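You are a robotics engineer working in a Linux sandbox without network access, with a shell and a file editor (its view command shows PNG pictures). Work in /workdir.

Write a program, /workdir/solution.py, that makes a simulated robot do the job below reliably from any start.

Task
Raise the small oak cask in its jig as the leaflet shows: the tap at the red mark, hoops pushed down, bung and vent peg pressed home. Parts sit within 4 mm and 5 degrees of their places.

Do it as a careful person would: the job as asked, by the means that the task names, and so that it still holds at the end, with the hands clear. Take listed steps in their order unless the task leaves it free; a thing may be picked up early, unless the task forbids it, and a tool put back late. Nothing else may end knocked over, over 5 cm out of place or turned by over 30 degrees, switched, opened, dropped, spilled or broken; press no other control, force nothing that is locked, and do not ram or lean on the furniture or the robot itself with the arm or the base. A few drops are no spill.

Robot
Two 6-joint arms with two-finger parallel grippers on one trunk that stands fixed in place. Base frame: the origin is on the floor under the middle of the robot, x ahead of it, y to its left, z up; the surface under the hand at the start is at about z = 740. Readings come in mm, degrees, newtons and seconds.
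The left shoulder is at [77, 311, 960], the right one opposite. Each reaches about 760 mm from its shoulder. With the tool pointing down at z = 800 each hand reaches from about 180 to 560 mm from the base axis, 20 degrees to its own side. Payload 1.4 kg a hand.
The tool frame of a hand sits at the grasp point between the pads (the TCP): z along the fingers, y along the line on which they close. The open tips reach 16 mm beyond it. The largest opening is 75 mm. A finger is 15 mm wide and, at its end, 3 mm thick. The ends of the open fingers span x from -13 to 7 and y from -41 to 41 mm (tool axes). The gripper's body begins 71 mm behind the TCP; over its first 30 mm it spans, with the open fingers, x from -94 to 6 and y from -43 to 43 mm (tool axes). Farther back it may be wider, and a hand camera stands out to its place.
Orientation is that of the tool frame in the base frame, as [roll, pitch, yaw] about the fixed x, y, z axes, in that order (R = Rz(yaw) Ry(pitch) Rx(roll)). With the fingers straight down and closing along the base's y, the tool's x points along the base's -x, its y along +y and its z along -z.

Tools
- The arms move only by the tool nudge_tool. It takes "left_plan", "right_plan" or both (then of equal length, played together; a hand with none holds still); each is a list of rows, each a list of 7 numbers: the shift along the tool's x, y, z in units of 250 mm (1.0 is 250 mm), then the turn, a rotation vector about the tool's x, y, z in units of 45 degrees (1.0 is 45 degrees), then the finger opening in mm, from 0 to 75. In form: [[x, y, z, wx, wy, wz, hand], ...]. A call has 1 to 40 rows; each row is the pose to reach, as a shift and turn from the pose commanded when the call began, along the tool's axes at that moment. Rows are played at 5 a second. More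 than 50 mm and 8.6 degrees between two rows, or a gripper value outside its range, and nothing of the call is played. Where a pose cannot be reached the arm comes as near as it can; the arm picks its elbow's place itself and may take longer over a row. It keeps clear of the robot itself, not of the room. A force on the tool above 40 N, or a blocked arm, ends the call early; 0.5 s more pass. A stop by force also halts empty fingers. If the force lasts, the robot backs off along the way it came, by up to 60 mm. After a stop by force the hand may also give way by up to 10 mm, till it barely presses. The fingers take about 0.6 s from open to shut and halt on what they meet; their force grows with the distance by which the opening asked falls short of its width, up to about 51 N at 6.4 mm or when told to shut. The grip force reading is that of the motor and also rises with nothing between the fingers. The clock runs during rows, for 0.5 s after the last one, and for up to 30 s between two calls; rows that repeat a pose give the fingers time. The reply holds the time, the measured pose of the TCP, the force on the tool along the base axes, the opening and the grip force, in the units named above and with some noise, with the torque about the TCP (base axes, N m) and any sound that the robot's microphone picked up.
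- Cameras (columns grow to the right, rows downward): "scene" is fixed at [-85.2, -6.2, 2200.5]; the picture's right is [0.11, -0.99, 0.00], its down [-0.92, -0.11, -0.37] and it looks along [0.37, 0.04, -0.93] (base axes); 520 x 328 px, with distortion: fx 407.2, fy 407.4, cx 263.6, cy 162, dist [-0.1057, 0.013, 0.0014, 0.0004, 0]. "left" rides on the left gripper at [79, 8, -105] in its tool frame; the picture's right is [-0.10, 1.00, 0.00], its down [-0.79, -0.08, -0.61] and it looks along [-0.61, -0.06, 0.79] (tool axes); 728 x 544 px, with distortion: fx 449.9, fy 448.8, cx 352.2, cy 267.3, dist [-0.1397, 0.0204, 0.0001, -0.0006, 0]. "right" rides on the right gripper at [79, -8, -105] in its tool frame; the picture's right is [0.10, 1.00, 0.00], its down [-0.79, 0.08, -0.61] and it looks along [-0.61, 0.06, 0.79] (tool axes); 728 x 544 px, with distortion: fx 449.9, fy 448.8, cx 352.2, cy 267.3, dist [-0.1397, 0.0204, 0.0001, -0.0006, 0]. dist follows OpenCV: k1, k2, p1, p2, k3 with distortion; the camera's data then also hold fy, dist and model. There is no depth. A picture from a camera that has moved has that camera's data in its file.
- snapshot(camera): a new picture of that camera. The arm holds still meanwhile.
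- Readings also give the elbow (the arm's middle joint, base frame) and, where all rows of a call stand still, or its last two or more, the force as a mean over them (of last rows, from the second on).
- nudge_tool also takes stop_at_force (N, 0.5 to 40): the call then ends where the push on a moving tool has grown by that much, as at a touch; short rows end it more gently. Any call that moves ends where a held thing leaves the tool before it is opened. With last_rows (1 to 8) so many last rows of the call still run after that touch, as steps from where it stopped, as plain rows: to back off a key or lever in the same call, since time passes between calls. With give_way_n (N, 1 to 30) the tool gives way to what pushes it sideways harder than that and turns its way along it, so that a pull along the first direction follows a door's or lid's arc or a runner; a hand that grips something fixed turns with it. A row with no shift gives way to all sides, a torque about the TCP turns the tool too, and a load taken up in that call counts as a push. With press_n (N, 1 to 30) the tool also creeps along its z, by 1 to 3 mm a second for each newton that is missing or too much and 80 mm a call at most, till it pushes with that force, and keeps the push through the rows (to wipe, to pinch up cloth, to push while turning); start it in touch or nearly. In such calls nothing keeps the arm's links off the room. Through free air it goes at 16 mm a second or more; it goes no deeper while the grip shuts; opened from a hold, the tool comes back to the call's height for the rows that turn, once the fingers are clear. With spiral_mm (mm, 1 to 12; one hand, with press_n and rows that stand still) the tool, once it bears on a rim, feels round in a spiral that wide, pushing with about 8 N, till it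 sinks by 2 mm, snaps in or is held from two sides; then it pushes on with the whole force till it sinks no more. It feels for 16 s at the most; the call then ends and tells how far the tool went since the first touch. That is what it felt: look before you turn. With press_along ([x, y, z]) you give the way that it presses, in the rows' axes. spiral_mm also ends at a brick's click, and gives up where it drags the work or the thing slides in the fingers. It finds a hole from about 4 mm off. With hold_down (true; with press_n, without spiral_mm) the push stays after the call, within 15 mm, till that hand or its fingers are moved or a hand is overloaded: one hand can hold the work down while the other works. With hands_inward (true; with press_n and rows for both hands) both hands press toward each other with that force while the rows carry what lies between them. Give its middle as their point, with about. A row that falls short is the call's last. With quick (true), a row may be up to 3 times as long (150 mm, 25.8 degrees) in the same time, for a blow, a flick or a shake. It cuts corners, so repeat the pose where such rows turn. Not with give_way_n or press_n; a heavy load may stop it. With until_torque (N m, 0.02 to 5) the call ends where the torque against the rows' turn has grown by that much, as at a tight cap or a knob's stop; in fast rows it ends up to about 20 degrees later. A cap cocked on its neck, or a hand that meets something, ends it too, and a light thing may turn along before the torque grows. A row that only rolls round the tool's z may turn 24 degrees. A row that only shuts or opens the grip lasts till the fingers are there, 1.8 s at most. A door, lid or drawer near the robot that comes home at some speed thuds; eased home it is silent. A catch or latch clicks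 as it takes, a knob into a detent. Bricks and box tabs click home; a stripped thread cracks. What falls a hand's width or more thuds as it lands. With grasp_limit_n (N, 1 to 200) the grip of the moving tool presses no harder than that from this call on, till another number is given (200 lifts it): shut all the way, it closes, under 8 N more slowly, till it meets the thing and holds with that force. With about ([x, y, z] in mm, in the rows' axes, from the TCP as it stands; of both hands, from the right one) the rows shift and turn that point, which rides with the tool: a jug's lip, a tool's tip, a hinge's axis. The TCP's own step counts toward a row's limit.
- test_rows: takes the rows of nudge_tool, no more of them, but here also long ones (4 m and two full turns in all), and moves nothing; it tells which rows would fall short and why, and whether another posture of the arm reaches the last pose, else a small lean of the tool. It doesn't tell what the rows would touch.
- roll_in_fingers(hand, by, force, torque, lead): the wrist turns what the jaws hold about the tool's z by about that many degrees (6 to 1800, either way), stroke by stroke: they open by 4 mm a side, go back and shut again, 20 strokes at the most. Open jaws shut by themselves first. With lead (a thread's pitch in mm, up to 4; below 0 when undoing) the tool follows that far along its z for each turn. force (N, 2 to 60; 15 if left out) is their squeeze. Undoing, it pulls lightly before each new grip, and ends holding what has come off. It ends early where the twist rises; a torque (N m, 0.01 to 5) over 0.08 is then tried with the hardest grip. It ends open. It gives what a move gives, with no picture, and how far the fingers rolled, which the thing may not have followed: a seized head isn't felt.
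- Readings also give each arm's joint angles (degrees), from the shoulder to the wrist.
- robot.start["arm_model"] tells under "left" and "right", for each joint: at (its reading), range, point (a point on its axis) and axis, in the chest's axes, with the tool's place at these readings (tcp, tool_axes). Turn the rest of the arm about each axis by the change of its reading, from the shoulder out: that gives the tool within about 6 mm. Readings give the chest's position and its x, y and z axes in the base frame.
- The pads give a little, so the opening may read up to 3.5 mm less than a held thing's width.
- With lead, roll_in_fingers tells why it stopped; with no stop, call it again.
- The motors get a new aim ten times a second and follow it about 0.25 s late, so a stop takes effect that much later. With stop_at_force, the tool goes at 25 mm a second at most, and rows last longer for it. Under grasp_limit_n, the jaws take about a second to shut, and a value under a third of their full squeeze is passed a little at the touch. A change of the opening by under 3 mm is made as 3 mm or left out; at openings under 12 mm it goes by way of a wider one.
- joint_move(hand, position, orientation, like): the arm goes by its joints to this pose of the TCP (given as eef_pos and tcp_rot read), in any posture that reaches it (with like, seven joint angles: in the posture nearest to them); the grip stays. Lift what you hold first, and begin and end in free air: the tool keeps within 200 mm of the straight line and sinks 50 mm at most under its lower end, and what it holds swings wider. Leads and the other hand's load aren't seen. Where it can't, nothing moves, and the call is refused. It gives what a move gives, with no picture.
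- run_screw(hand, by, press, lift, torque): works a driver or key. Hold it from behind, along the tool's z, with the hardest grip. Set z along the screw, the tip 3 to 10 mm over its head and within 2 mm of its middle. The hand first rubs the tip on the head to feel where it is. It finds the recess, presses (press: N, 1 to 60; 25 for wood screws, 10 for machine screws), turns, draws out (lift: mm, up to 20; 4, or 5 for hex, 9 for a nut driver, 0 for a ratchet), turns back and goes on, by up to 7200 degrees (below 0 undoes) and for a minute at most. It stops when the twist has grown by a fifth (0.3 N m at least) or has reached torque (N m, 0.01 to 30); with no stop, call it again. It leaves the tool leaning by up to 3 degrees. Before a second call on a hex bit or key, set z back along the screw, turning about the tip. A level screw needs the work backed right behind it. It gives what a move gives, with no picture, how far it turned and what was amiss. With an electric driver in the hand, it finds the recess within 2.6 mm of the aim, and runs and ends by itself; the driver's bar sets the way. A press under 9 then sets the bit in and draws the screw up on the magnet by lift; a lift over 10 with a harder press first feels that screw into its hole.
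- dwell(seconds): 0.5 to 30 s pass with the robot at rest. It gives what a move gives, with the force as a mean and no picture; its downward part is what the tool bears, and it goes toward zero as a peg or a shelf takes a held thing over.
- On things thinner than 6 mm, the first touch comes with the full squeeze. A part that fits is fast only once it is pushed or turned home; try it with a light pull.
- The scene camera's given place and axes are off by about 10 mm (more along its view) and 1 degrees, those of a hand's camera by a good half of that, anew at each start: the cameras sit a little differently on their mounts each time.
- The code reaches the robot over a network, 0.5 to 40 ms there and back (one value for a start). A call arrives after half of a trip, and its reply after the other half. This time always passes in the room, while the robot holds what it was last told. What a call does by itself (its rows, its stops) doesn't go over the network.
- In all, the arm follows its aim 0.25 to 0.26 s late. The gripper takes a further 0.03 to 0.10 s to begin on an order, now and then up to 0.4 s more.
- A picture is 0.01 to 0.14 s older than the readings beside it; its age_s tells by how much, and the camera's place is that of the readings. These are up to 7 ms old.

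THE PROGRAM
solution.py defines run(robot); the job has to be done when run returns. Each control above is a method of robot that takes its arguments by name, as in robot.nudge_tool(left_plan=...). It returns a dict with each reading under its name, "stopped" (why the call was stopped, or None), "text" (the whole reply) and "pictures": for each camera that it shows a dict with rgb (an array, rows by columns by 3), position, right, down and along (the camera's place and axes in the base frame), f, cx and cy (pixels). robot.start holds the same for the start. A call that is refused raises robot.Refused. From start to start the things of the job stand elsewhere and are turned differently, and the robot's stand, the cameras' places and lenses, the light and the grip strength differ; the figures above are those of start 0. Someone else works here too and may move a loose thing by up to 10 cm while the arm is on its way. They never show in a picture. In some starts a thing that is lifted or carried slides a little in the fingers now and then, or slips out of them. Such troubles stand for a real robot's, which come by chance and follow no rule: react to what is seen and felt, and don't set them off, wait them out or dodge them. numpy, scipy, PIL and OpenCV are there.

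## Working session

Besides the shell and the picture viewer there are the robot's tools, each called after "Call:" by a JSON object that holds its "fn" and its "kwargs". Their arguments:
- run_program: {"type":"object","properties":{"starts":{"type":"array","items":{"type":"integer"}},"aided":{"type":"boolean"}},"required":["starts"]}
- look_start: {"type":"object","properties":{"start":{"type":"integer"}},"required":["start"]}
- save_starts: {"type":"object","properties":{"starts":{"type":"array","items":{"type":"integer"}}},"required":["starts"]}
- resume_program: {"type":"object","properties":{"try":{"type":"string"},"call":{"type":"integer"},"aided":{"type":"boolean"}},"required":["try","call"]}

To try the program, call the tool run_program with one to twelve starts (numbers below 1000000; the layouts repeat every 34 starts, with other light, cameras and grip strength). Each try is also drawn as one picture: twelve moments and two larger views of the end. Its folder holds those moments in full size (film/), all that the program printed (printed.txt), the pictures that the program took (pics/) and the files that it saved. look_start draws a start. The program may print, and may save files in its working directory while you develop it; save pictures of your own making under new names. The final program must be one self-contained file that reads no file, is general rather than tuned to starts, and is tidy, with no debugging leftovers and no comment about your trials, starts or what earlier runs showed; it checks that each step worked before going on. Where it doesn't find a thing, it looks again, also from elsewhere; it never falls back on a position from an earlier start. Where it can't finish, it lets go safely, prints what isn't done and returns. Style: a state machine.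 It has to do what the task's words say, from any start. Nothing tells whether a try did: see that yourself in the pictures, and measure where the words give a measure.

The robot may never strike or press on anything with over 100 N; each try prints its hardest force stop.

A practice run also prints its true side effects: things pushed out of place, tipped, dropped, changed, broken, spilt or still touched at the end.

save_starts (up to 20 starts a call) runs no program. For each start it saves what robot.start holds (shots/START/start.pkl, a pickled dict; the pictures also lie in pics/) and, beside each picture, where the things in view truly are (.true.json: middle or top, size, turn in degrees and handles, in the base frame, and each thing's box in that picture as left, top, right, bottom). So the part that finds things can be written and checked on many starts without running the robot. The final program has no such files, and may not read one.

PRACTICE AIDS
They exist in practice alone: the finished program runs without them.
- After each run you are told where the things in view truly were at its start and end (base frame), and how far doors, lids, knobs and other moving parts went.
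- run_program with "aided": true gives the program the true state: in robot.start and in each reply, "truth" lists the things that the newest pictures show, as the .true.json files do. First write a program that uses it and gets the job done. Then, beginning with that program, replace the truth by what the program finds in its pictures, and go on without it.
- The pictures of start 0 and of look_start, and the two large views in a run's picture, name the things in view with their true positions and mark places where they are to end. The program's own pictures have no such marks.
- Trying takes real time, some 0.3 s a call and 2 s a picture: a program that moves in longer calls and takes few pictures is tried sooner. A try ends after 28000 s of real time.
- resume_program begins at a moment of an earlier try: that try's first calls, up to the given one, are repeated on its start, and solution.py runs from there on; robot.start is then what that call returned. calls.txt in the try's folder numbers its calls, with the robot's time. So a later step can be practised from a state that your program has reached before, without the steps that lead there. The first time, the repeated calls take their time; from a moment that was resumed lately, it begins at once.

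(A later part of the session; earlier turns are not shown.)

View /tmp/e136.png

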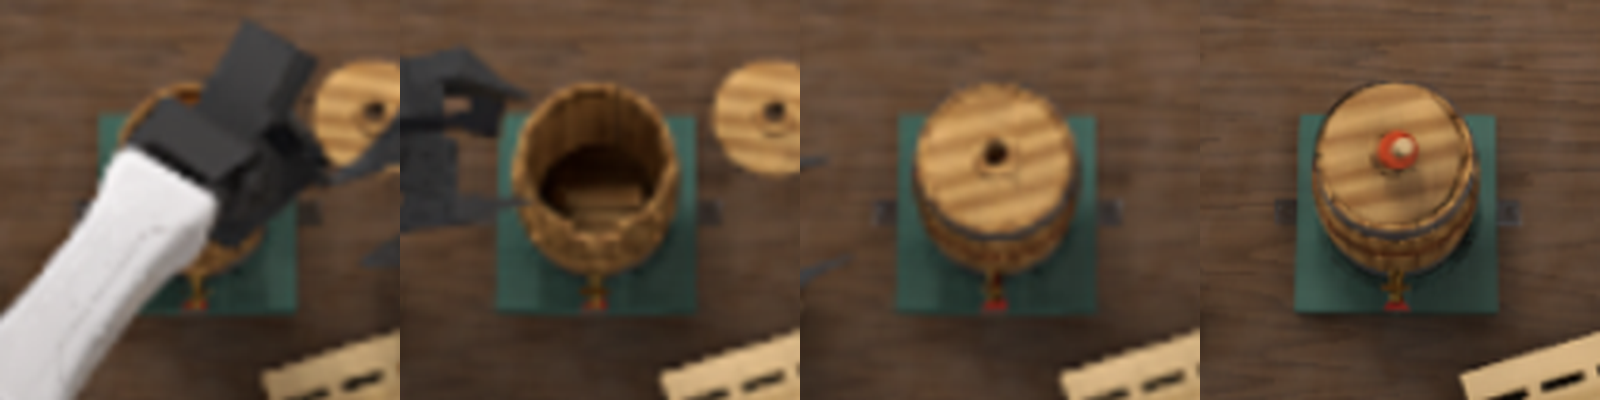

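View /tmp/s141.png

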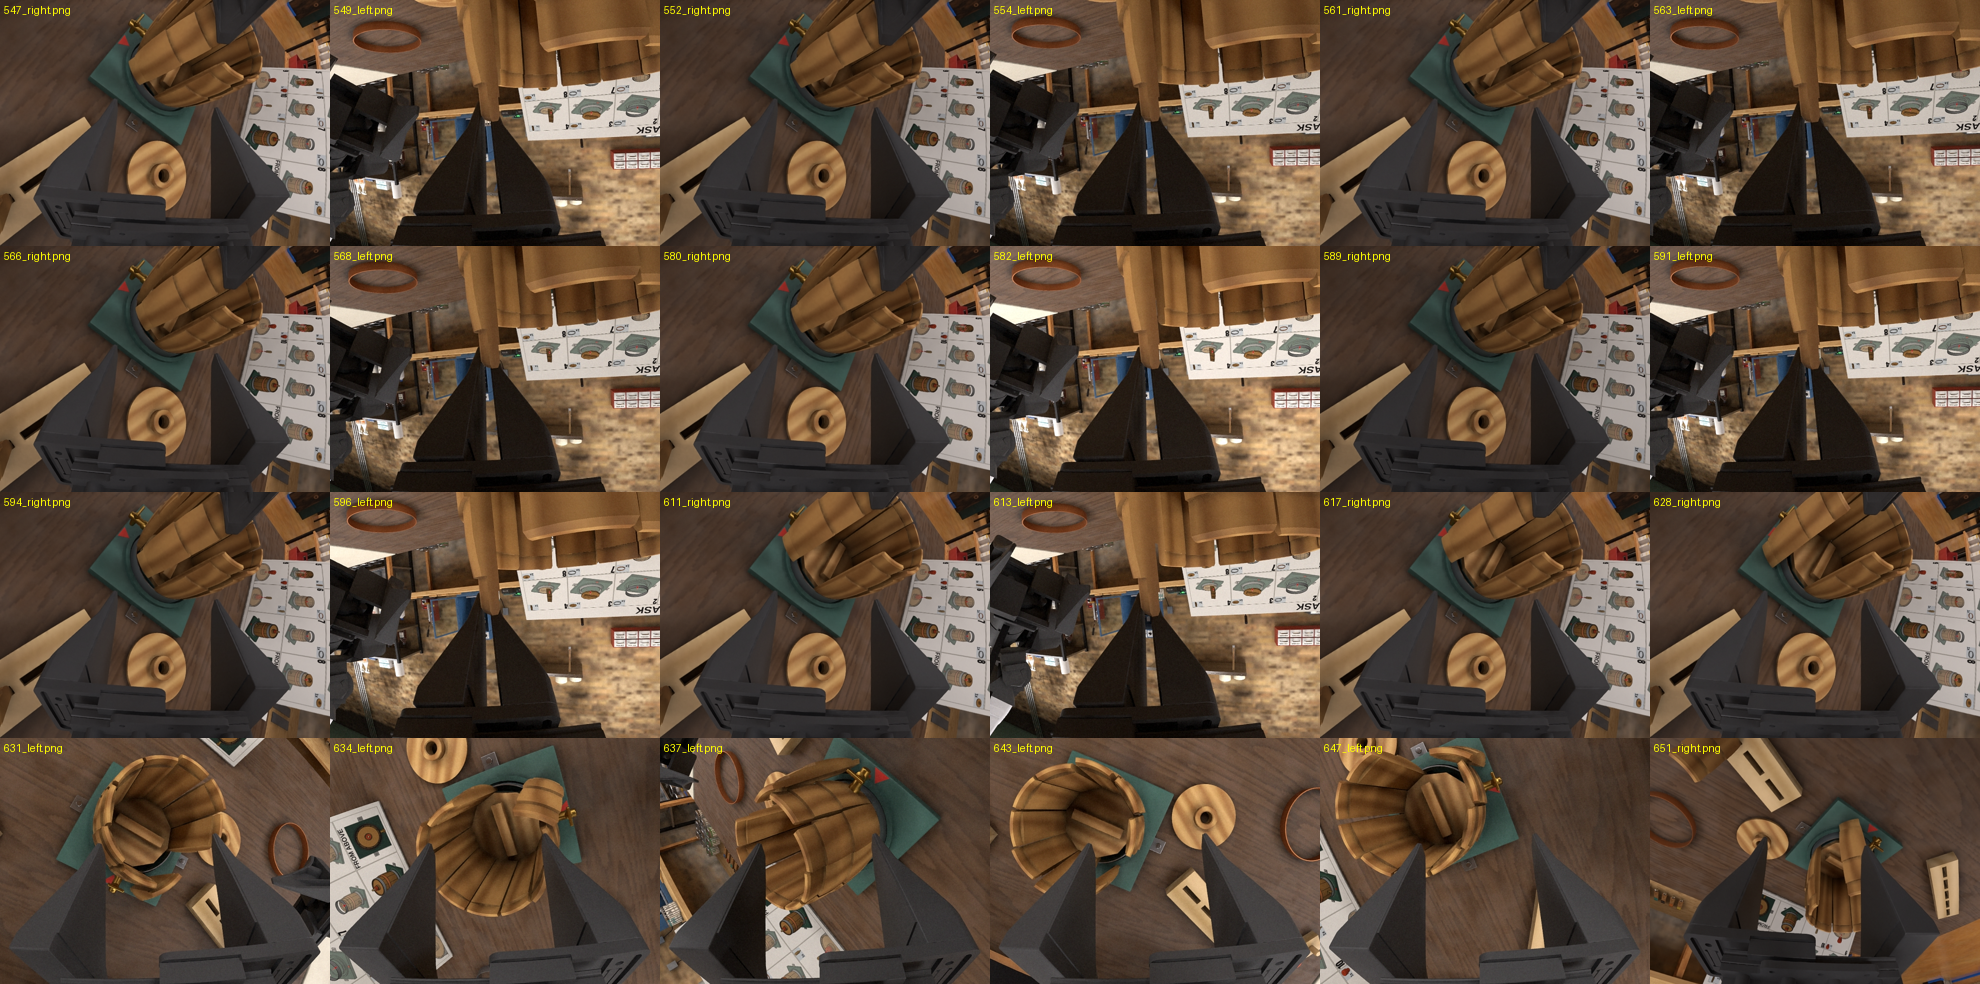

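View /tmp/s144.png

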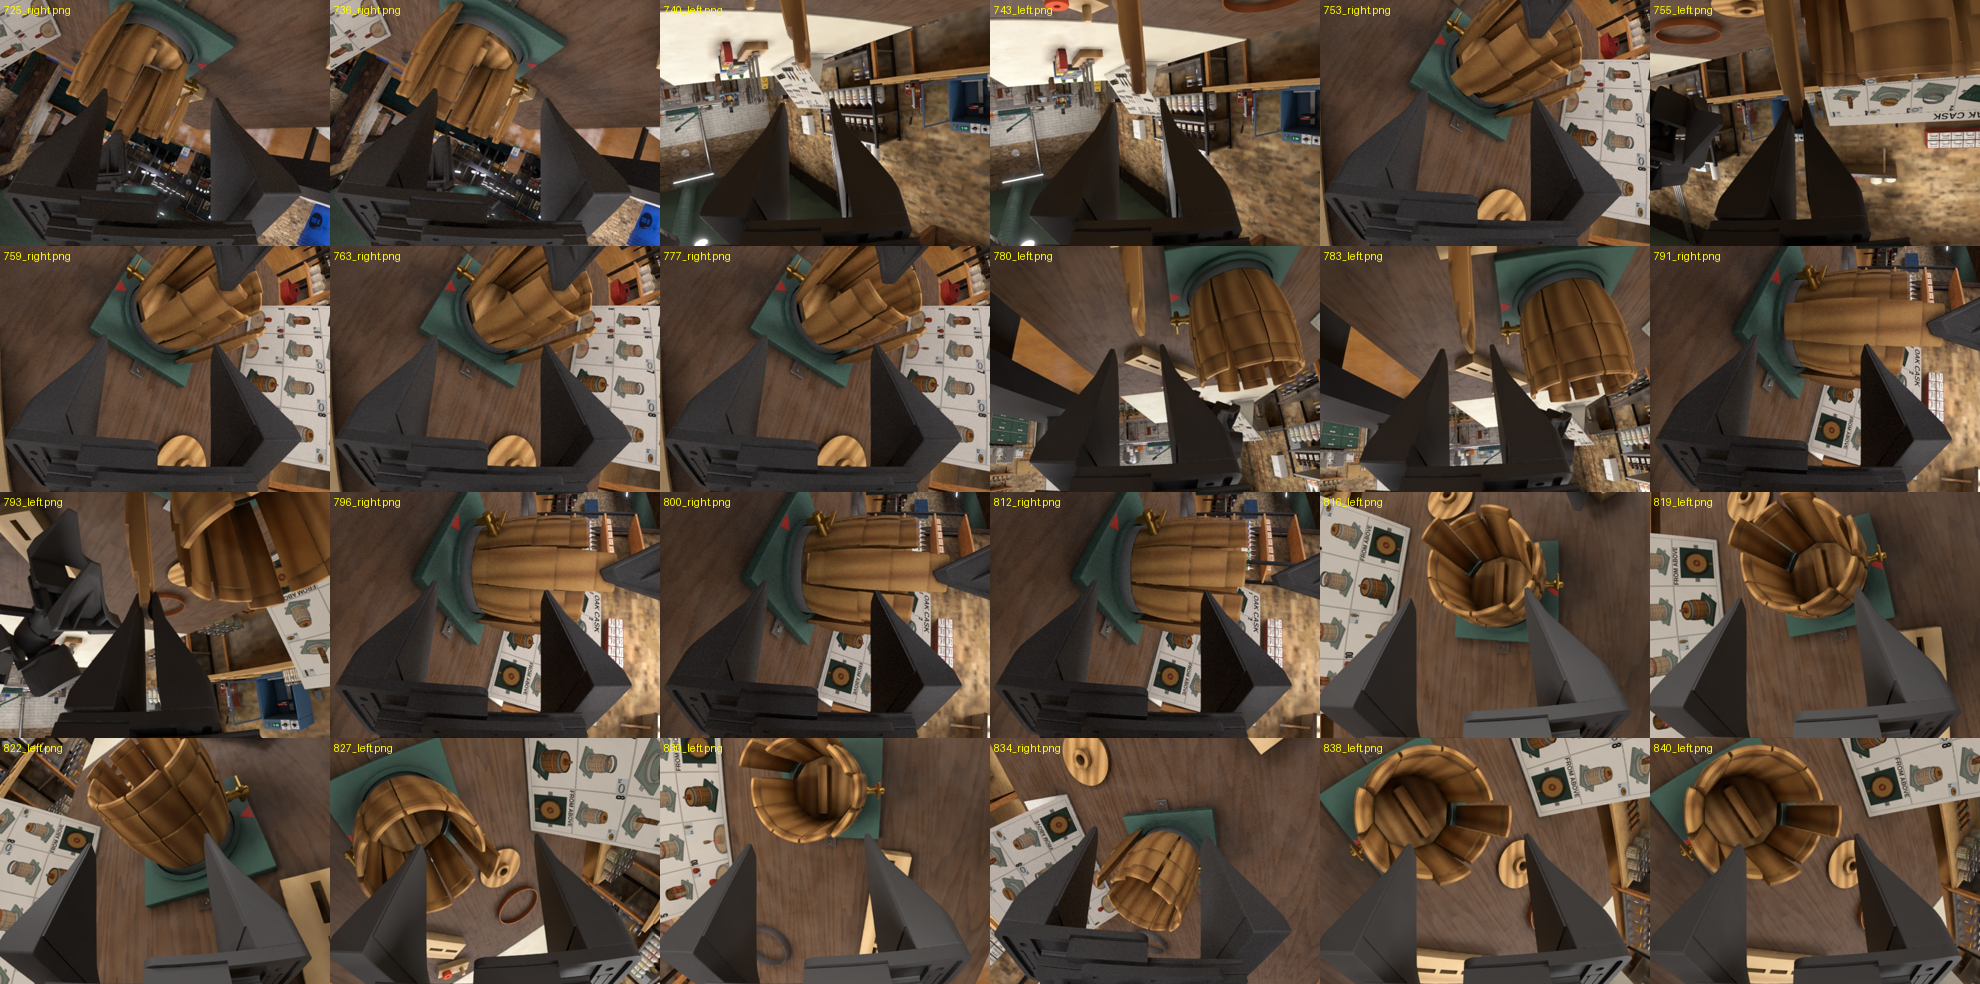

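```bash
cd /workdir/dev; sed -n 40,108p src/82_fetch.py; grep -n "def thrust" -A28 src/50_arm.py; grep -n "def ease" -A36 src/50_arm.py; grep -n "def let_go" -A22 src/80_handle.py; grep -n "def bear" -A14 src/80_handle.py; grep -n "^PINCHES" -B12 -A14 src/70_grasp.py
```

```text
    """The same for fingertips that bear on the bottom's bar and drag it lengthwise."""
    if body.shape is BOTTOM and abs(body.pose[:3, 0] @ along) > 0.97:
        yield apply(body.pose, [0, 0, 25]) + 4 * along, (4,), 4.5


def plan_touch(arm, body, wall, slacks, way, headroom):
    """The cheapest pose from which the closed fingers can push a wall along a way: its cost, itself, and their stroke.

    They come down to that pose from above, and keep some headroom along the stroke.
    """
    toward, lean, roll, slack = grid(heading(wall - arm.kinematics.base) + np.arange(-45, 46, 15), range(12, 67, 3),
                                     range(0, 360, 15), slacks)
    turns = turn(2, toward) @ turn(1, -lean) @ turn(2, roll) @ DOWN
    touching = np.c_[apply(turns, [FLANK])[:, 0, :2], apply(turns, FINGERTIP)[..., 2].min(1)]
    tools = shift(*(wall - touching - slack[:, None] * unit(way)).T) @ turns
    strokes = way + (slack[:, None] - 4) * unit(way)
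    costs = (lean / 35) ** 2 + slack / 20 + sum(strain(arm, shift(*(k * strokes).T) @ tools, 30, True)[1] for k in (0, 1))
    for share, lift, skip in ((0, 30, []), (1, headroom, [body]), (0.5, headroom, [body])):
        able = np.argsort(costs)[:min(1500, np.isfinite(costs).sum())]
        tools, strokes, costs = tools[able], strokes[able], costs[able]
        costs += rate(arm, shift(*(share * strokes).T) @ tools, 0, lift, skip, stretch=True)
    return min(zip(costs, tools, strokes), key=lambda touch: touch[0], default=(np.inf, None, None))


def best_touch(cell, body, wall, slacks, way, headroom=30):
    """The arm for which such a push costs least, with that cost, its pose and its stroke."""
    touches = [(arm, *plan_touch(arm, body, wall, slacks, way, headroom)) for arm in cell.arms.values()]
    return min(touches, key=lambda touch: touch[1])


def plan_shove(cell, body):
    """The free way that brings a part nearest to an arm and into open space; with it the arm, its pose, stroke and push.

    Dragging is less sure than pushing, and is tried only where no push gains anything.
    """
    ways = np.concatenate([np.zeros((1, 3))] + [ring(length, 0, 36) for length in (22, 36, 56, 90)])
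    gaps = np.array([clearance(cell, body, shift(*(share * ways).T) @ body.pose) for share in np.linspace(0, 1, 5)])
    ends = (body.centre() + ways)[:, :2]
    far = np.min([norm(ends - arm.kinematics.base[:2]) for arm in cell.arms.values()], 0)
    costs = np.maximum(np.abs(far - 400), 50) + np.maximum(np.abs(ends[:, 1]), 430) - np.minimum(gaps[-1], 50) / 8
    free = [k for k in np.argsort(costs) if k and gaps[:, k].min() > min(gaps[0, k] - 3, 4)]
    gains = np.count_nonzero(costs[free] < costs[0])
    for holds, chosen in ((pushes, free[:gains]), (drags, free[:gains]), (pushes, free[gains:])):
        for way in ways[chosen]:
            for wall, slacks, down in holds(body, unit(way)):
                arm, cost, tool, stroke = best_touch(cell, body, wall, slacks, way)
                if np.isfinite(cost):
                    return way, arm, tool, stroke, down
    raise Trouble(f"the fingertips cannot get at the {body.name}")


def brush(cell, body, arm, tool, stroke, down, back=6):
    """Brings the closed fingertips to a pose beside a part, then through a stroke with a push down (N), a way back and up."""
    go(cell, arm, arm.calibration.solve(raised(tool, 30))[0], 0)
    align(cell, cell.look(arm), cell.group(body.stand) or [body], apply(tool, FLANK), 3.0)
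    arm.settle(tool, 2.0, FLANK, 2)
    for share in (0, 1):
        arm.ease(raised(tool, share * stroke - 3 * UP), 3.0, down * (0.6 * share * unit(stroke) - UP), FLANK, 3, 1.6)
    arm.ease(raised(arm.tool(), 3 * UP - back * unit(stroke)), 5.0, fade=0)
    arm.slide(raised(arm.tool(), 30))


def shove(cell, body):
    """Moves a part over the table with the closed fingertips."""
    way, *touch = plan_shove(cell, body)
    brush(cell, body, *touch)
    body.pose = raised(body.pose, way)


286:    def thrust(self, T, force, point):
287-        """Builds up a hard push at a pose and takes it back in the same call.
288-
289-        The robot may end it early as blocked; some newtons of the push then stay in the command.
290-        """
291-        q = self.solve(T)[0]
292-        self.free, self.push = False, 0.05 * force
293-        try:
294-            self.send(q + self.lead(q) + np.c_[[1, 1, 1, 1, 0.05, 0.05]] * self.deflection(force, point, q))
295-        except Trouble:
296-            self.command = self.q + self.lead(self.q) + self.deflection(3 * unit(force), point, self.q)
297-
298-    def settle(self, T, within=1.0, point=(0, 0, 0), tries=3):
299-        """Eases to T through free air until a point given in the tool frame is where T has it."""
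300-        for attempt in range(tries):
301-            self.ease(T, tremor=2.4 if attempt else 2.0)
302-            if self.in_step:
303-                self.sag = np.clip(self.sag + np.clip(self.command - self.q - self.lead(self.q), -0.6, 0.6) / 3, -1.2, 1.2)
304-            self.catch_up()
305-            self.in_step = True
306-            error = apply(self.tool(), point) - apply(T, point)
307-            if norm(error * [1, 1, 0.7]) < within:
308-                break
309-        return error
310-
311-    def set_opening(self, opening):
312-        self.send([self.command] * 2, opening)
313-
314-    def shut(self, width, opening=0.0, squeeze=200):
266:    def ease(self, stations, step=4.0, force=None, point=(0, 0, 0), fade=8, tremor=1.8):
267-        """Goes straight through poses with a tremor that frees the joints of their friction and then dies away.
268-
269-        With a force (N), a point given in the tool frame pushes on what it meets. Coming through free air, the
270-        push begins at the end of the way; otherwise the push that is there passes over into the new one.
271-        """
272-        self.catch_up()
273-        postures, wanted = self.straight(stations, step), np.zeros(3) if force is None else force
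274-        rows = 2 + int(norm(wanted - self.push) / 2)
275-        if self.free:
276-            share, present = np.r_[np.zeros(len(postures)), np.arange(1, rows + 1)[:rows * (force is not None)] / rows], 0
277-        else:
278-            share, present = np.linspace(0, 1, max(rows, len(postures)) + 1)[1:], self.command - self.lead(self.q) - self.q
279-        share = np.r_[share, np.ones(fade + 1)][:, None]
280-        postures = postures[np.minimum(np.arange(len(share)), len(postures) - 1)]
281-        aims = postures + self.lead(postures) + share * self.deflection(wanted, point, postures[-1]) + (1 - share) * present
282-        sizes = np.r_[np.full(len(aims) - fade - 1, tremor), np.linspace(tremor, 0.6, fade), 0]
283-        self.free, self.push = force is None, wanted
284-        self.send(aims + (sizes * (-1) ** np.arange(len(sizes)))[:, None] * self.FRICTION * [1, 1, -1, 1, 1, 1])
285-
286-    def thrust(self, T, force, point):
287-        """Builds up a hard push at a pose and takes it back in the same call.
288-
289-        The robot may end it early as blocked; some newtons of the push then stay in the command.
290-        """
291-        q = self.solve(T)[0]
292-        self.free, self.push = False, 0.05 * force
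293-        try:
294-            self.send(q + self.lead(q) + np.c_[[1, 1, 1, 1, 0.05, 0.05]] * self.deflection(force, point, q))
295-        except Trouble:
296-            self.command = self.q + self.lead(self.q) + self.deflection(3 * unit(force), point, self.q)
297-
298-    def settle(self, T, within=1.0, point=(0, 0, 0), tries=3):
299-        """Eases to T through free air until a point given in the tool frame is where T has it."""
300-        for attempt in range(tries):
301-            self.ease(T, tremor=2.4 if attempt else 2.0)
302-            if self.in_step:
218:def let_go(arm, pinch):
219-    """Opens the fingers a little and lifts them off. If they jam between other things, they open less."""
220-    arm.take(None)
221-    arm.ease(arm.tool(), fade=4, tremor=1.2)
222-    low, rise = arm.tool(), pinch.depth + 4
223-    for slack in (RELEASE, 3.5):
224-        arm.set_opening(pinch.width + slack)
225-        arm.ease(raised(low, rise), fade=0, tremor=1.5)
226-        if arm.tool()[2, 3] - low[2, 3] > 0.4 * rise:
227-            return arm.slide(raised(arm.tool(), pinch.lift - rise))
228-    raise Trouble(f"the {arm.hand} fingers do not come free")
229-
230-
231-def back_off(arm):
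232-    """Frees a hand that may be in touch with something: empty fingers open a little, and the hand rises."""
233-    if not arm.held and arm.opening < 1:
234-        arm.set_opening(arm.width + RELEASE)
235-    if arm.gaps(arm.q[None], skip=[arm.cell.other(arm)])[0] < 10:
236-        with suppress(Trouble):
237-            arm.slide(raised(arm.tool(), 25))
207:def bear(arm, target, force, point=(0, 0, 0), fade=2, tremor=1.5):
208-    """Moves the held part to a pose while one of its points pushes with a force (N, in the pose's axes)."""
209-    arm.ease(target @ inv(arm.grip), 2.0, target[:3, :3] @ force, apply(arm.grip, point), fade, tremor)
210-
211-
212-def stir(arm, target, radius, down):
213-    """Rubs the held part round a pose under a light push, so that it finds its hole."""
214-    spiral = ring(radius, 0, 12)[np.arange(13) % 12] * np.interp(range(13), [0, 2, 8, 12], [0.3, 1, 1, 0])[:, None]
215-    arm.ease(target @ shift(*spiral.T) @ inv(arm.grip), 4.0, -down * UP, arm.grip[:3, 3], 2, 1.5)
216-
217-
218-def let_go(arm, pinch):
219-    """Opens the fingers a little and lifts them off. If they jam between other things, they open less."""
220-    arm.take(None)
221-    arm.ease(arm.tool(), fade=4, tremor=1.2)
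15-        ahead, slant = 3.5 * np.clip(lean / 30, -1, 1), np.sin(np.radians(lean))
16-        tools = (turn(2, flip) @ DOWN @ shift(-past * slant, 0, depth - (5.1 - np.abs(ahead)) * np.abs(slant))
17-                 @ turn(1, -lean) @ shift(-1.2 - ahead, 0, -15.8))
18-        spots = spots.reshape(-1, 1, 4, 4)
19-        self.poses, self.holds = [(spots @ each).reshape(-1, 4, 4) for each in (turn(2, skew) @ tools, tools)]
20-        self.ups = np.repeat(spots[:, 0, :3, 2], len(tools), axis=0)
21-        self.leans, self.skews = np.tile(lean, len(spots)), np.tile(skew, len(spots))
22-        self.costs = (self.leans / 35) ** 2 + (self.skews / 35) ** 2 + cost
23-        self.opening = width + 2 * clearance
24-
25-
26-AROUND = turn(2, np.arange(0, 360, 10))
27:PINCHES = {
28-    IRON: Pinch(AROUND @ shift(0, 63.7, 20), 2, 11, 11, 30),
29-    COPPER: Pinch(AROUND @ shift(0, 68.5, 16), 2, 10, 11, 30),
30-    BOTTOM: Pinch(shift([-26, -13, 0, 13, 26], 0, 22), 16, 13, 10, 30),
31-    HEAD: Pinch(AROUND[:18] @ shift(0, 0, 21), 37.5, 12, 10, 30),
32-    BUNG: Pinch(AROUND[:18] @ shift(0, 0, 28), 29, 10, 9, 30, squeeze=30),
33-    PEG: Pinch(AROUND[:18] @ shift(0, 0, 36.8), 13.4, 14.5, 9, 30, past=3),
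34-}
35-TURNING = Pinch(shift([-15, 0, 15], 0, 22), 16, 12.5, 29.5, 30, np.arange(-60, 61, 10))
36-BY_FACES = Pinch(shift(57.6, 0, 150) @ turn(2, 90), 8.0, 17.5, 11, 36)
37-BY_SIDES = Pinch(shift(59.3, 0, 150), 38, 16, 8, 34, cost=1.0)
38-BY_TIP = Pinch(shift(59.3, 0, 150), 38, 10, 8, 34, cost=5.0)
39-STAVE_PINCHES = BY_FACES, BY_SIDES, BY_TIP
40-ALONG = shift(0, 0, [50, 65, 80, 95])
41-BY_EDGES = Pinch(ALONG[:, None] @ shift([70, 52.8], 0, 0) @ turn(2, [0, 180]) @ turn(1, 90), 42, 12.5, 9, 45)
```

```bash
cd /workdir/dev; ls -t t7*.py | head -3; cat t79.py; cat t78.py | head -50; cat off.py | head -70; grep -n "def check_seated" -A16 src/87_top.py; grep -n "^def locate" -A22 src/*.py; grep -n "^def refine" -A14 src/*.py; grep -n "^def align" -A14 src/*.py;  grep -n "^def seen" -A5 src/*.py; grep -n "^STANDING" src/*.py
```

```text
t79.py
t78.py
t77.py
from t76 import *
job=load('057_start135',61); cell=job.cell; staged(cell); jig=cell.bodies['jig']; hoop=cell.bodies['copper hoop']; J0=jig.pose.copy()
for xy in ((0,0),(-35,-60),(-30,0),(50,70),(50,-40),(85,-20)):
    jig.pose=shift(*xy,0)@J0; staged(cell); hoop.pose=jig.pose@shift(-4,0,146)
    st=next(s for s in cell.staves() if s.shape is TAP_STAVE)
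    with cell.without(*[b for b in cell.bodies.values() if 'rack' in b.name and b.shape is RACK and xy!=(0,0)]):
        arm,c,T,s=best_touch(cell,st,apply(st.pose,[76,0,98]),(11,),-8*st.pose[:3,0],10)
    print(jig.pose[:2,3],arm.hand,c,T is not None and (180-tilt(T),heading(T[:,2]),T[:3,0]))
from ck import *
job=load('055_start76',520); cell=job.cell; jig=cell.bodies['jig']; print(jig.pose[:3,3],heading(jig.pose[:,0]))
for up in (0,1):
    if up: stand_upright(cell)
    sp=StavePlanner(cell); print('upright',up)
    for name,T in (('take',sp.take),('put',sp.put)):
        for arm in cell.arms.values():
            for i,p in enumerate(STAVE_PINCHES):
                rows=[k for k,w in enumerate(sp.ways) if w[0] is arm and w[1] is p]
                print(name,arm.hand[0],i,np.minimum(T[rows].min(0),99).round().astype(int))
    m=sp.first_move(); print(m and (m.arm.hand,STAVE_PINCHES.index(m.pinch),m.body.name,m.slot))
from core import *
import glob,os,json,re
SH={k:v for k,v in list(globals().items()) if isinstance(v,Shape)}
def unsh(s):
    if isinstance(s,str): return SH[s]
    o=Shape(); o.planes,o.kinds,o.tubes,o.edges=s[1:5]; o._cover(s[5]); return o
class Run:
    def __init__(s,name):
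        s.dir=glob.glob('/workdir/runs/%s*'%name)[0] if not os.path.isdir('/workdir/runs/'+name) else '/workdir/runs/'+name
        D=pickle.load(open(s.dir+'/fits.pkl','rb')); s.fits,s.log=D[:2]
        s.files=sorted([f for f in glob.glob(s.dir+'/pics/*.png') if not os.path.basename(f).startswith('000')],key=lambda f:int(os.path.basename(f).split('_')[0]))
        s.snaps=[int(l.split()[0]) for l in open(s.dir+'/calls.txt') if 'snapshot' in l]
        ks=[v[0]['k'] for r in s.fits for v in r['views'] if 'k' in v[0]]; s.skip=len(s.files)-1-max(ks) if ks and 'RESUME' in open(s.dir+('/log.txt' if os.path.exists(s.dir+'/log.txt') else '/printed.txt')).read(300) else 0
        if len(D)>2: s.skip=len(s.files)-D[2]
        s.start=int(s.dir.split('start')[-1].split('_')[0])
    def rgb(s,meta):
        n,c=meta['id'].split('_'); n=int(n)
        f=s.dir+'/pics/000_%s.png'%c if n==0 else s.files[meta['k']+s.skip if 'k' in meta else s.snaps.index(n)]
        return cv2.imread(f)[:,:,::-1].copy()
    def view(s,meta,at,hand): 
        v=View(dict(meta,rgb=s.rgb(meta)),at,hand); v.meta=meta; return v
    def survey(s):
        V,jig,cal=s.log[0]; st=pickle.load(open('/workdir/shots/%d/start.pkl'%(s.start%34),'rb')); cell=Cell(SimpleNamespace(start=st))
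        for h,a in cell.arms.items(): a.calibration.values,a.calibration.sightings,a.calibration.mounts=cal[h]
        cell.add('jig',JIG,jig); out=[]
        for meta,at,hand,q,bl in V:
            v=s.view(meta,at,hand); v.q=q; v.fingers=hand_shape(75); v.blockers=[Body(n,unsh(x),p) for n,x,p in bl]; v.cover(cell.own_hand(v)); out.append(v)
        return cell,out
    def show(s,k,scale=1,crop=None,after=True):
        r=s.fits[k]; B=[Body(n,unsh(x),p1 if after else p0) for n,x,p0,p1 in r['B']]; out=[]
        for (meta,at,hand,sc),at1 in zip(r['views'],r['after']):
            v=s.view(meta,at1 if after else at,hand); im=overlay(v,[B[i] for i in r['bodies']],[B[i] for i in sc],scale,crop)
            cv2.putText(im:=np.ascontiguousarray(im),'#%d %s'%(k,meta['id']),(4,34),0,0.55,(0,255,255),1,cv2.LINE_AA); out.append(im)
        return out
def refit(r,k,sig=None,pre=None):
    rec=r.fits[k]; B=[Body(n,unsh(x),p0.copy()) for n,x,p0,p1 in rec['B']]; V=[]; SC={}
    for meta,at,hand,sc in rec['views']:
        v=r.view(meta,at.copy(),hand); V.append(v); SC[v]=[B[i] for i in sc]
    get=lambda key:V[key[1]] if key[0]=='v' else B[key[1]]
    L=[];C=[]
    for j,(keys,sigma,frame,co) in enumerate(rec['loose']):
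        t=get(keys[0]); p=inv(t.pose)@frame
        if j==0 and pre is not None: t.pose=t.pose@pre
        l=Loose(t,sig if sig is not None and j==0 else sigma,p,[get(x) for x in keys[1:]]); L.append(l)
        if co: C.append(l)
    res=fit(V,[B[i] for i in rec['bodies']],lambda v:SC[v],L,C); return res,L,B,V,SC
112:def check_seated(cell, body, eyes, anchors):
113-    """Makes sure by sight that the head, the bung or the peg is home."""
114-    seat = body.pose = cell.bodies["jig"].pose @ shift(0, 0, SEATS[body.name])
115-    if not seen(locate(cell, [cell.look(eye) for eye in eyes], anchors, body, [1, 1, 2, 1, 1, 0.01]), 0.5) or not is_home(cell, body):
116-        raise Trouble(f"the {body.name} is not seen on its seat")
117-    body.pose = seat
118-
119-
120-def ways_down(cell, arm):
121-    """Azimuths and depths at which to lower the copper hoop past the staves' ledges: by the fingers, or aslant.
122-
123-    The tap draws its stave outward, so that side is avoided.
124-    """
125-    jig = cell.bodies["jig"].pose
126-    fingers = heading(arm.tool()[:3, 3] - jig[:3, 3])
127-    from_tap = wrap(fingers - heading(-jig[:, 0]))
128-    ways = [(fingers, 27), (fingers + np.copysign(70, from_tap), 24)]
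src/80_handle.py:43:def locate(cell, views, anchors, body, sigma, pivot=np.eye(4), doubt=3.0, wider=3.0):
src/80_handle.py-44-    """Fits a body to fresh views, which are aligned with the anchors. Returns how well it fits; None if it is not seen.
src/80_handle.py-45-
src/80_handle.py-46-    A poor fit is tried again with a wider sigma. If it stays poor, the body keeps its pose.
src/80_handle.py-47-    """
src/80_handle.py-48-    middle, anchors = body.centre(), [anchor for anchor in anchors if anchor is not body]
src/80_handle.py-49-    for view in views:
src/80_handle.py-50-        align(cell, view, anchors, middle, doubt)
src/80_handle.py-51-    trials = [(0.45, None, {thing: thing.pose for thing in (body, *views)})]
src/80_handle.py-52-    for freedom, handicap in ((1.0, 0.0), (wider, 0.07)):
src/80_handle.py-53-        loose = Loose(body, np.multiply(freedom, sigma), pivot)
src/80_handle.py-54-        cameras = [loose_camera(view, middle, doubt) for view in views if anchors]
src/80_handle.py-55-        result = fit(views, [*anchors, body], cell.scene, [loose, *cameras], [loose])[body]
src/80_handle.py-56-        trials.append((result.overall - handicap, result, {thing: thing.pose for thing in (body, *views)}))
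src/80_handle.py-57-        for thing, at in trials[0][2].items():
src/80_handle.py-58-            thing.pose = at
src/80_handle.py-59-        if result.overall > 0.8:
src/80_handle.py-60-            break
src/80_handle.py-61-    _, result, poses = max(trials, key=lambda trial: trial[0])
src/80_handle.py-62-    for thing, at in poses.items():
src/80_handle.py-63-        thing.pose = at
src/80_handle.py-64-    for view in views:
src/80_handle.py-65-        align(cell, view, [], middle)
src/65_find.py:8:def refine(cell, views, body, sigma, riders=(), pivot=np.eye(4)):
src/65_find.py-9-    """Fits a body, with all that rides on it, to the three views that show it best. Returns how well it fits."""
src/65_find.py-10-    group = [body, *riders]
src/65_find.py-11-    points = apply(body.pose, body.shape.skin())
src/65_find.py-12-
src/65_find.py-13-    def scene(view):
src/65_find.py-14-        return [other for other in cell.scene(view) if other not in group] + group
src/65_find.py-15-
src/65_find.py-16-    def merit(view, shown):
src/65_find.py-17-        return -shown / norm(view.pose[:3, 3] - body.pose[:3, 3])
src/65_find.py-18-
src/65_find.py-19-    views = sorted(views, key=lambda view: merit(view, view.shows(points)[1].mean()))[:6]
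src/65_find.py-20-    if len(views) > 3:
src/65_find.py-21-        views = sorted(views, key=lambda view: merit(view, expect(view, body, scene(view)).firm.sum()))[:3]
src/65_find.py-22-    loose = Loose(body, sigma, pivot, riders)
src/80_handle.py:27:def align(cell, view, anchors, middle, doubt=3.0):
src/80_handle.py-28-    """Corrects the pose of a fresh view, and of its arm near a point, against things whose places are known.
src/80_handle.py-29-
src/80_handle.py-30-    The view is marked as astray if they should show in it but do not.
src/80_handle.py-31-    """
src/80_handle.py-32-    arm = cell.arms[view.hand]
src/80_handle.py-33-    if anchors:
src/80_handle.py-34-        loose = loose_camera(view, middle, doubt, [arm.held] if arm.held else [])
src/80_handle.py-35-        results = fit([view], anchors, cell.scene, [loose], [loose]).values()
src/80_handle.py-36-        if not any(seen(result, 0.55) for result in results):
src/80_handle.py-37-            loose.set(np.zeros(6))
src/80_handle.py-38-            view.astray = any(result.count > 12 for result in results)
src/80_handle.py-39-    arm.local = view.pose @ inv(arm.calibration.tool(view.q) @ arm.calibration.mount())
src/80_handle.py-40-    return view
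src/80_handle.py-41-
src/65_find.py:32:def seen(result, least=0.62):
src/65_find.py-33-    return result is not None and result.share > least and result.count > 10
src/65_find.py-34-
src/65_find.py-35-
src/65_find.py-36-def vacant(cell, body, skip=()):
src/65_find.py-37-    """Whether a body is clear of all that is known."""
src/80_handle.py:7:STANDING = np.array([0.5, 1.2, 0.4, 0.5, 1.6, 0.8])
```

```bash
cd /workdir/dev; sed -n 1,205p src/80_handle.py; sed -n 42,140p src/70_grasp.py; grep -n "def take" -A12 src/50_arm.py; grep -n "def catch_up" -A16 src/50_arm.py;  grep -n "def group" -A6 src/60_cell.py; grep -n "def without" -A12 src/60_cell.py; grep -n "\.held" src/50_arm.py src/60_cell.py
```

```text
# ---------------------------------------------------------------- handling

IN_HAND = np.array([1.3, 1.2, 1.3, 0.5, 1.5, 0.5])
SLIDING = np.array([True, False, True, False, True, False])
STANDING = np.array([0.5, 1.2, 0.4, 0.5, 1.6, 0.8])
IN_GROOVE = np.array([1, 1, 0.3, 0.5, 0.7, 1])
IN_SOCKET = np.array([0.8, 1, 0.3, 0.5, 0.7, 0.2])
BERTH = 62.0        # what a resting arm keeps from a working one


def footing(cell):
    """The jig and what lies at the foot of the cask, as marks for the cameras."""
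    return [body for body in cell.group(cell.bodies["jig"]) if body.pose[2, 3] < TABLE + 40 and body not in cell.staves()]


def offset(target, body, point=(0, 0, 0)):
    """How far a point of a body is from where a target pose has it, in the target's axes."""
    return apply(inv(target) @ body.pose, point) - point


def loose_camera(view, middle, doubt, riders=()):
    return Loose(view, doubt * np.array([1, 1, 0.6, 0.16, 0.16, 0.16]), inv(view.pose) @ shift(*middle), riders)


def align(cell, view, anchors, middle, doubt=3.0):
    """Corrects the pose of a fresh view, and of its arm near a point, against things whose places are known.

    The view is marked as astray if they should show in it but do not.
    """
    arm = cell.arms[view.hand]
    if anchors:
        loose = loose_camera(view, middle, doubt, [arm.held] if arm.held else [])
        results = fit([view], anchors, cell.scene, [loose], [loose]).values()
        if not any(seen(result, 0.55) for result in results):
            loose.set(np.zeros(6))
            view.astray = any(result.count > 12 for result in results)
    arm.local = view.pose @ inv(arm.calibration.tool(view.q) @ arm.calibration.mount())
    return view


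def locate(cell, views, anchors, body, sigma, pivot=np.eye(4), doubt=3.0, wider=3.0):
    """Fits a body to fresh views, which are aligned with the anchors. Returns how well it fits; None if it is not seen.

    A poor fit is tried again with a wider sigma. If it stays poor, the body keeps its pose.
    """
    middle, anchors = body.centre(), [anchor for anchor in anchors if anchor is not body]
    for view in views:
        align(cell, view, anchors, middle, doubt)
    trials = [(0.45, None, {thing: thing.pose for thing in (body, *views)})]
    for freedom, handicap in ((1.0, 0.0), (wider, 0.07)):
        loose = Loose(body, np.multiply(freedom, sigma), pivot)
        cameras = [loose_camera(view, middle, doubt) for view in views if anchors]
        result = fit(views, [*anchors, body], cell.scene, [loose, *cameras], [loose])[body]
        trials.append((result.overall - handicap, result, {thing: thing.pose for thing in (body, *views)}))
        for thing, at in trials[0][2].items():
            thing.pose = at
        if result.overall > 0.8:
            break
    _, result, poses = max(trials, key=lambda trial: trial[0])
    for thing, at in poses.items():
        thing.pose = at
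    for view in views:
        align(cell, view, [], middle)
    for arm in cell.arms.values():
        if arm.held is body:
            arm.take(body)
        arm.carry()
    return result


def sight_held(cell, arm, eyes, anchors, doubt=1.0):
    """Corrects where an arm's load is, from the cameras of some arms.

    A load can slide far only in the plane of the pads, and the other arm's camera alone tells little else.
    """
    sigma = doubt * IN_HAND * np.where(SLIDING | (arm in eyes), 1, 0.3)
    views = [cell.look(eye) for eye in eyes]
    return locate(cell, views, anchors, arm.held, sigma, inv(arm.grip) @ shift(0, 0, 10), wider=1 + 2 * SLIDING)


def go(cell, arm, posture, opening=None):
    """Travels to a posture; the other arm is parked first if it is in the way."""
    other = cell.other(arm)
    arm.local = np.eye(4)
    if not other.held and apart(arm.spheres(posture[None]), other.spheres(other.q))[0] < BERTH:
        cell.park(other)
    try:
        arm.travel(posture, opening)
    except NoWay:
        cell.park(other)
        arm.travel(posture, opening)


def watch(cell, arm, points, skip=(), planned=(), along=np.zeros(3), elevation=(15, 60)):
    """Brings an arm's camera to where it sees the points, clear of the postures planned for the other arm.

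    A line of sight that follows the given direction is preferred. If there is no such place, the arm is parked.
    Returns whether it watches.
    """
    other, middle = cell.other(arm), points.mean(0)
    arm.local = np.eye(4)
    for distance in ((180, 300), (280, 430)):
        options = np.r_[[arm.q], cell.viewpoints(arm, middle, distance, elevation, 12000, 170)]
        for posture in planned:
            options = options[apart(arm.spheres(options), other.spheres(posture)) > BERTH] if len(options) else options
        if not len(options):
            continue
        gaps, shown = arm.gaps(options), cell.visible(arm, options, points, skip).mean(1)
        sight = (arm.tool(options) @ arm.calibration.mount())[:, :3, 3] - middle
        merit = 8 * shown - norm(sight) / 100 - norm((options - arm.q) * arm.LEVER) / 700
        merit += 0.4 * (options == arm.q).all(1) + np.minimum(gaps, 40) / 30 + np.abs(unit(sight[:, :2]) @ along[:2])
        rise = np.degrees(np.arcsin(unit(sight)[:, 2]))
        able = (gaps > 18) & (shown > 0.2) & (rise > elevation[0] - 5) & (rise < elevation[1] + 5)
        for posture in options[able][np.argsort(-merit[able])[:3]]:
            with suppress(NoWay):
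                if (posture != arm.q).any():
                    arm.travel(posture, 75)
                return True
    cell.park(arm)
    return False


def reach_for(cell, move):
    """Brings the open fingers round a part, looking at it twice on the way."""
    arm, body, pinch = move.arm, move.body, move.pinch
    in_jig = body.stand is cell.bodies["jig"]
    anchors = footing(cell) if in_jig else crown(cell) if in_hole(cell, body) else cell.group(body.stand)
    go(cell, arm, arm.calibration.solve(raised(body.pose @ move.grasp, pinch.lift))[0], pinch.opening)
    for height, doubt in ((pinch.depth + 5, 4.0), (0, 1.5)):
        if body.shape in (STAVE, TAP_STAVE) and anchors:
            sigma, pivot = (1 + doubt / 4) * IN_GROOVE if in_jig else IN_SOCKET, shift(*FOOT)
        elif anchors:
            sigma, pivot = [1, 1, 0.5, 0.6, 0.6, 1], np.eye(4)
        else:
            sigma, pivot = doubt * np.array([1, 1, 0.6, 0.16, 0.16, 0.5]), shift(*apply(move.grasp, [0, 0, 10]))
        view = cell.look(arm)
        found = locate(cell, [view], anchors, body, sigma, pivot, doubt)
        if not found or view.astray and not in_jig and body.stand is not cell.refound:
            raise Trouble(f"the {body.name} is not where it was")
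        arm.settle(raised(body.pose @ move.grasp, height), 1.5 + height / 8, (0, 0, 12), 2 if height else 3)


def height_amiss(pinch, width):
    """How much higher the fingers belong, as far as the width that they hold of a stave tells."""
    if pinch is BY_FACES and not 6 < width < 9.2:
        return 3.5 * np.sign(width - 8)
    return -3.0 * (pinch is BY_EDGES and width < 39)


def grasp(cell, move):
    """Closes the fingers on a part and makes sure that they have it."""
    arm, body, pinch, hold = move.arm, move.body, move.pinch, move.hold
    reach_for(cell, move)
    arm.shut(pinch.width, squeeze=pinch.squeeze)
    if height_amiss(pinch, arm.width):
        hold = inv(body.pose) @ raised(body.pose @ hold, height_amiss(pinch, arm.width))
        arm.set_opening(pinch.opening)
        arm.settle(body.pose @ hold, 1.5, (0, 0, 12), 2)
        arm.shut(pinch.width)
    if not 0.55 * pinch.width - 0.3 < arm.width < pinch.width + 4:
        let_go(arm, pinch)
        raise Trouble(f"the fingers have missed the {body.name}")
    body.pose, body.stand, cell.refound = arm.tool() @ inv(hold), None, None
    arm.take(body)


def pick(cell, move):
    """Takes a part, from where it sits or from the other hand, and lifts it clear."""
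    arm, giver, body = move.arm, cell.other(move.arm), move.body
    slot = slot_of(cell, body)
    away = move.pinch.lift * UP if slot is None else body.pose[:3, :3] @ way_in(cell, slot)
    grasp(cell, move)
    if giver.held is body:
        giver.take(None)
        giver.set_opening(65)
        giver.slide(giver.tool() @ shift(0, 0, -35))
    arm.ease(raised(arm.tool(), 24), fade=0)
    arm.slide(raised(arm.tool(), away - 24 * UP))


def bring(cell, move, targets):
    """Carries the held part to above the best of its targets, and returns that one."""
    arm, pinch = move.arm, move.pinch
    for hold in (inv(arm.grip), move.hold):
        index = cheapest(arm, arm.held, pinch, hold[None], np.zeros(1), targets)[2]
        if index is not None:
            go(cell, arm, arm.calibration.solve(raised(targets[index], pinch.lift) @ hold)[0])
            return targets[index]
    raise Trouble(f"the {arm.held.name} cannot be set down as it is held")


def within_reach(arm, targets, point):
    """The least tip of the held part about one of its points that lets the arm reach all the targets."""
    a, b = grid(*[np.arange(-4, 4.1, 0.5)] * 2)
    tips = shift(*point) @ turn(0, a) @ turn(1, b) @ shift(*-point)
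    room = arm.solve(targets[:, None] @ tips @ inv(arm.grip))[1].min(0)
    return tips[np.argmax(np.minimum(room, 5) - 0.7 * np.hypot(a, b))]


def steer(arm, target, point=(0, 0, 0), within=1.0, tries=3):
    """Moves the held part through free air to a pose, with most care for one of its points."""
    arm.settle(target @ inv(arm.grip), within, apply(arm.grip, point), tries)

BY_BELLY = Pinch(shift(61.4, [21, -21], 78) @ turn(2, [90, -90]) @ turn(1, 90), 16, 22, 11, 45)
LYING_PINCHES = {
    STAVE: (BY_EDGES, BY_BELLY),
    TAP_STAVE: (BY_EDGES, BY_BELLY),
    BUNG: (Pinch(AROUND @ shift(14.6, 0, 21) @ turn(1, 90), 29, 21, 10, 35, squeeze=30),),
    PEG: (Pinch(AROUND @ shift(6.7, 0, 28) @ turn(1, 90), 13.4, 10.5, 10, 35),),
}
RELEASE = 9.0
AWKWARD = 60.0      # the cost of a grasp for which the part must first be moved


def lying(body):
    return body.shape in LYING_PINCHES and tilt(body.pose) > 45


def raised(T, lift):
    """A pose moved up by a height, or along a vector."""
    return shift(*(lift if np.ndim(lift) else lift * UP)) @ T


def tipped(T, azimuth, out, z, tip):
    """Upright poses shifted toward an azimuth and up, and tipped so that that side is lower."""
    side = turn(2, azimuth - heading(T[..., 0]))
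    return T @ side @ shift(out, 0, z) @ turn(1, tip) @ inv(side)


def strain(arm, tools, lift, stretch=False):
    """Postures for tool poses and for the same poses lifted, and a cost that grows toward the joints' limits.

    Fine work needs a bent elbow; otherwise the arm may stretch.
    """
    q, room = arm.calibration.solve(np.stack([tools, raised(tools, lift)]))
    room = np.minimum(room, (q[..., 2] - (5 if stretch else 12)) / 3).min(0)
    return q, np.where(room > 3.5, 7 / np.maximum(room, 1), np.inf)


def nearness(gap, least):
    return np.where(gap > least, 2 / np.maximum(gap, 0.5), np.inf)


def rate(arm, tools, width, lift, skip=(), least=1.5, stretch=False):
    """What each tool pose costs an arm that comes from above; endless where it cannot be taken."""
    q, cost = strain(arm, tools, lift, stretch)
    able = np.isfinite(cost)
    if able.any():
        with arm.unbiased():
            gap = arm.gaps(q[:, able], width, (*skip, arm.cell.other(arm)), loaded=False).min(0)
        cost[able] += nearness(gap, least)
    return cost


def plan_hooking(cell):
    """The azimuth toward which the copper hoop is best hooked over the leaning staves.

    With it come the hoop's shifts from the cask's axis that leave most room: hooked, and drawn across.
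    """
    tops = np.concatenate([apply(stave.pose, ring(61, 150, 21)[[-1, 0, 1]]) for stave in cell.staves()])
    tops, plans = (tops - cell.bodies["jig"].pose[:3, 3]) * [1, 1, 0], []
    shifts = np.stack(grid(np.arange(-17, 18), np.arange(-17, 18), [0]), -1)
    for azimuth in range(0, 360, 9):
        toward = np.cos(np.radians(heading(tops) - azimuth))
        hooked, drawn = tops[toward > -0.05], np.where(toward[:, None] > 0.3, 61 * unit(tops), tops)
        spans = [cdist(shifts, points).max(1) for points in (hooked, drawn)]
        least = [span.min() for span in spans]
        plans.append((max(least) + 0.2 * sum(least), azimuth, *(shifts[span.argmin()] for span in spans)))
    return min(plans, key=lambda plan: plan[0])[1:]


def leeway(arm, body, holds, targets):
    """What holds cost in view of how a part is tipped on top of the cask.

    The copper hoop is best held across from where it is hooked, so that the inner finger has room.
    """
    if body.shape is not COPPER:
        outward = tipped(targets, heading(targets[0, :3, 3] - arm.kinematics.base), 5, 13, 5)
        return np.minimum(strain(arm, outward[:, None] @ holds, 0)[1], 4)
    azimuth, hooked, _ = plan_hooking(arm.cell)
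    toward = (targets[:, None] @ holds - targets[:, None])[..., :3, 3] @ turn(2, azimuth)[:3, 0]
    return np.maximum(40 + toward, 0) / 8 + strain(arm, tipped(raised(targets, hooked), azimuth, 0, 13, 8)[:, None] @ holds, -13)[1]


def cheapest(arm, body, pinch, holds, costs, targets):
    """The least total cost over holds and targets, with the index of each."""
    tools = targets[:, None] @ holds
    costs = costs + np.zeros(tools.shape[:2])
    if body.shape in (IRON, COPPER, HEAD) and (targets[:, 2, 3] > TABLE + 100).any():
        costs += leeway(arm, body, holds, targets)
    bound = strain(arm, tools, pinch.lift)[1] + costs
    order = np.argsort(bound, axis=None)[:np.isfinite(bound).sum()]
    for first in range(0, len(order), 200):
        target, hold = np.unravel_index(order[first:first + 200], bound.shape)
        total = costs[target, hold] + rate(arm, tools[target, hold], pinch.width + RELEASE, pinch.lift, [body], 0.3)
        if np.isfinite(total).any():
            return total.min(), hold[total.argmin()], target[total.argmin()]
    return np.inf, None, None


def grasp_costs(arm, body, pinch):
    """What each way of pinching a body from above costs; the fingers may touch a lid itself."""
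74:    def take(self, body):
75-        self.held, self.grip = body, None if body is None else inv(self.tool()) @ body.pose
76-
77-    def bodies(self):
78-        """The hand and the limbs as things that can hide others from a camera."""
79-        joints = self.kinematics.forward(self.q)[1]
80-        limbs, corners = Shape(), 38 * np.array([(1, 1, 0), (1, -1, 0), (-1, 0, 1), (-1, 0, -1)])
81-        for a, b in zip(joints[1:4], joints[2:5]):
82-            limbs.block(np.r_[a + corners, b + corners], "unknown", False)
83-        return [Body("hand", hand_shape(round(self.width, 1)), self.tool()), Body("arm", limbs, np.eye(4))]
84-
85-    # clearance
86-
241:    def catch_up(self):
242-        """After a stop or a row that fell short, the command is known only from where the free arm rests."""
243-        if self.free and not self.in_step:
244-            self.command = self.q + self.lead(self.q)
245-
246-    def deflection(self, force, point, q):
247-        """How far the joints' commands must lead for a point (tool frame) to push with a force (N)."""
248-        tool, joints, axes = self.kinematics.forward(q)
249-        return np.degrees(np.cross(axes, apply(tool, [point]) - joints) @ force / 1000 / self.STIFFNESS)
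250-
251-    def lead(self, q):
252-        """How far the commands must lie beyond postures for the arm to rest there with its load."""
253-        if not self.held:
254-            return self.sag
255-        return self.sag + self.deflection(WEIGHTS[self.held.shape] * UP, apply(self.grip, self.held.shape.middle), q)
256-
257-    def play(self, postures):
29:    def group(self, stand):
30-        """A stand and all that sits in it."""
31-        return [body for body in self.bodies.values() if stand is not None and stand in (body, body.stand)]
32-
33-    @contextmanager
34-    def without(self, *bodies):
35-        """Leaves bodies out of the known things for a while."""
34:    def without(self, *bodies):
35-        """Leaves bodies out of the known things for a while."""
36-        kept = self.bodies
37-        self.bodies = {name: body for name, body in kept.items() if body not in bodies}
38-        try:
39-            yield
40-        finally:
41-            self.bodies = kept
42-
43-    @contextmanager
44-    def wary(self):
45-        """Keeps the arms above anything that may stand on the table unknown."""
46-        self.fences.append(fence(150, 900, -700, 800, 700, 912))
src/50_arm.py:40:        self.held, self.grip = None, None
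src/50_arm.py:56:        if self.held:
src/50_arm.py:57:            self.held.pose = self.tool() @ self.grip
src/50_arm.py:75:        self.held, self.grip = body, None if body is None else inv(self.tool()) @ body.pose
src/50_arm.py:100:        if not self.held:
src/50_arm.py:102:        skin = self.held.shape.skin()
src/50_arm.py:108:        gap = self.cell.gaps(*spheres, (self.held, *skip))
src/50_arm.py:235:        if self.held and (self.width < 0.8 or "left the tool" in (stopped or "")):
src/50_arm.py:236:            body, self.held = self.held, None
src/50_arm.py:253:        if not self.held:
src/50_arm.py:255:        return self.sag + self.deflection(WEIGHTS[self.held.shape] * UP, apply(self.grip, self.held.shape.middle), q)
src/60_cell.py:124:        arm.travel(np.r_[18.0 * side, arm.FOLDED], opening=None if arm.held else 75)
```

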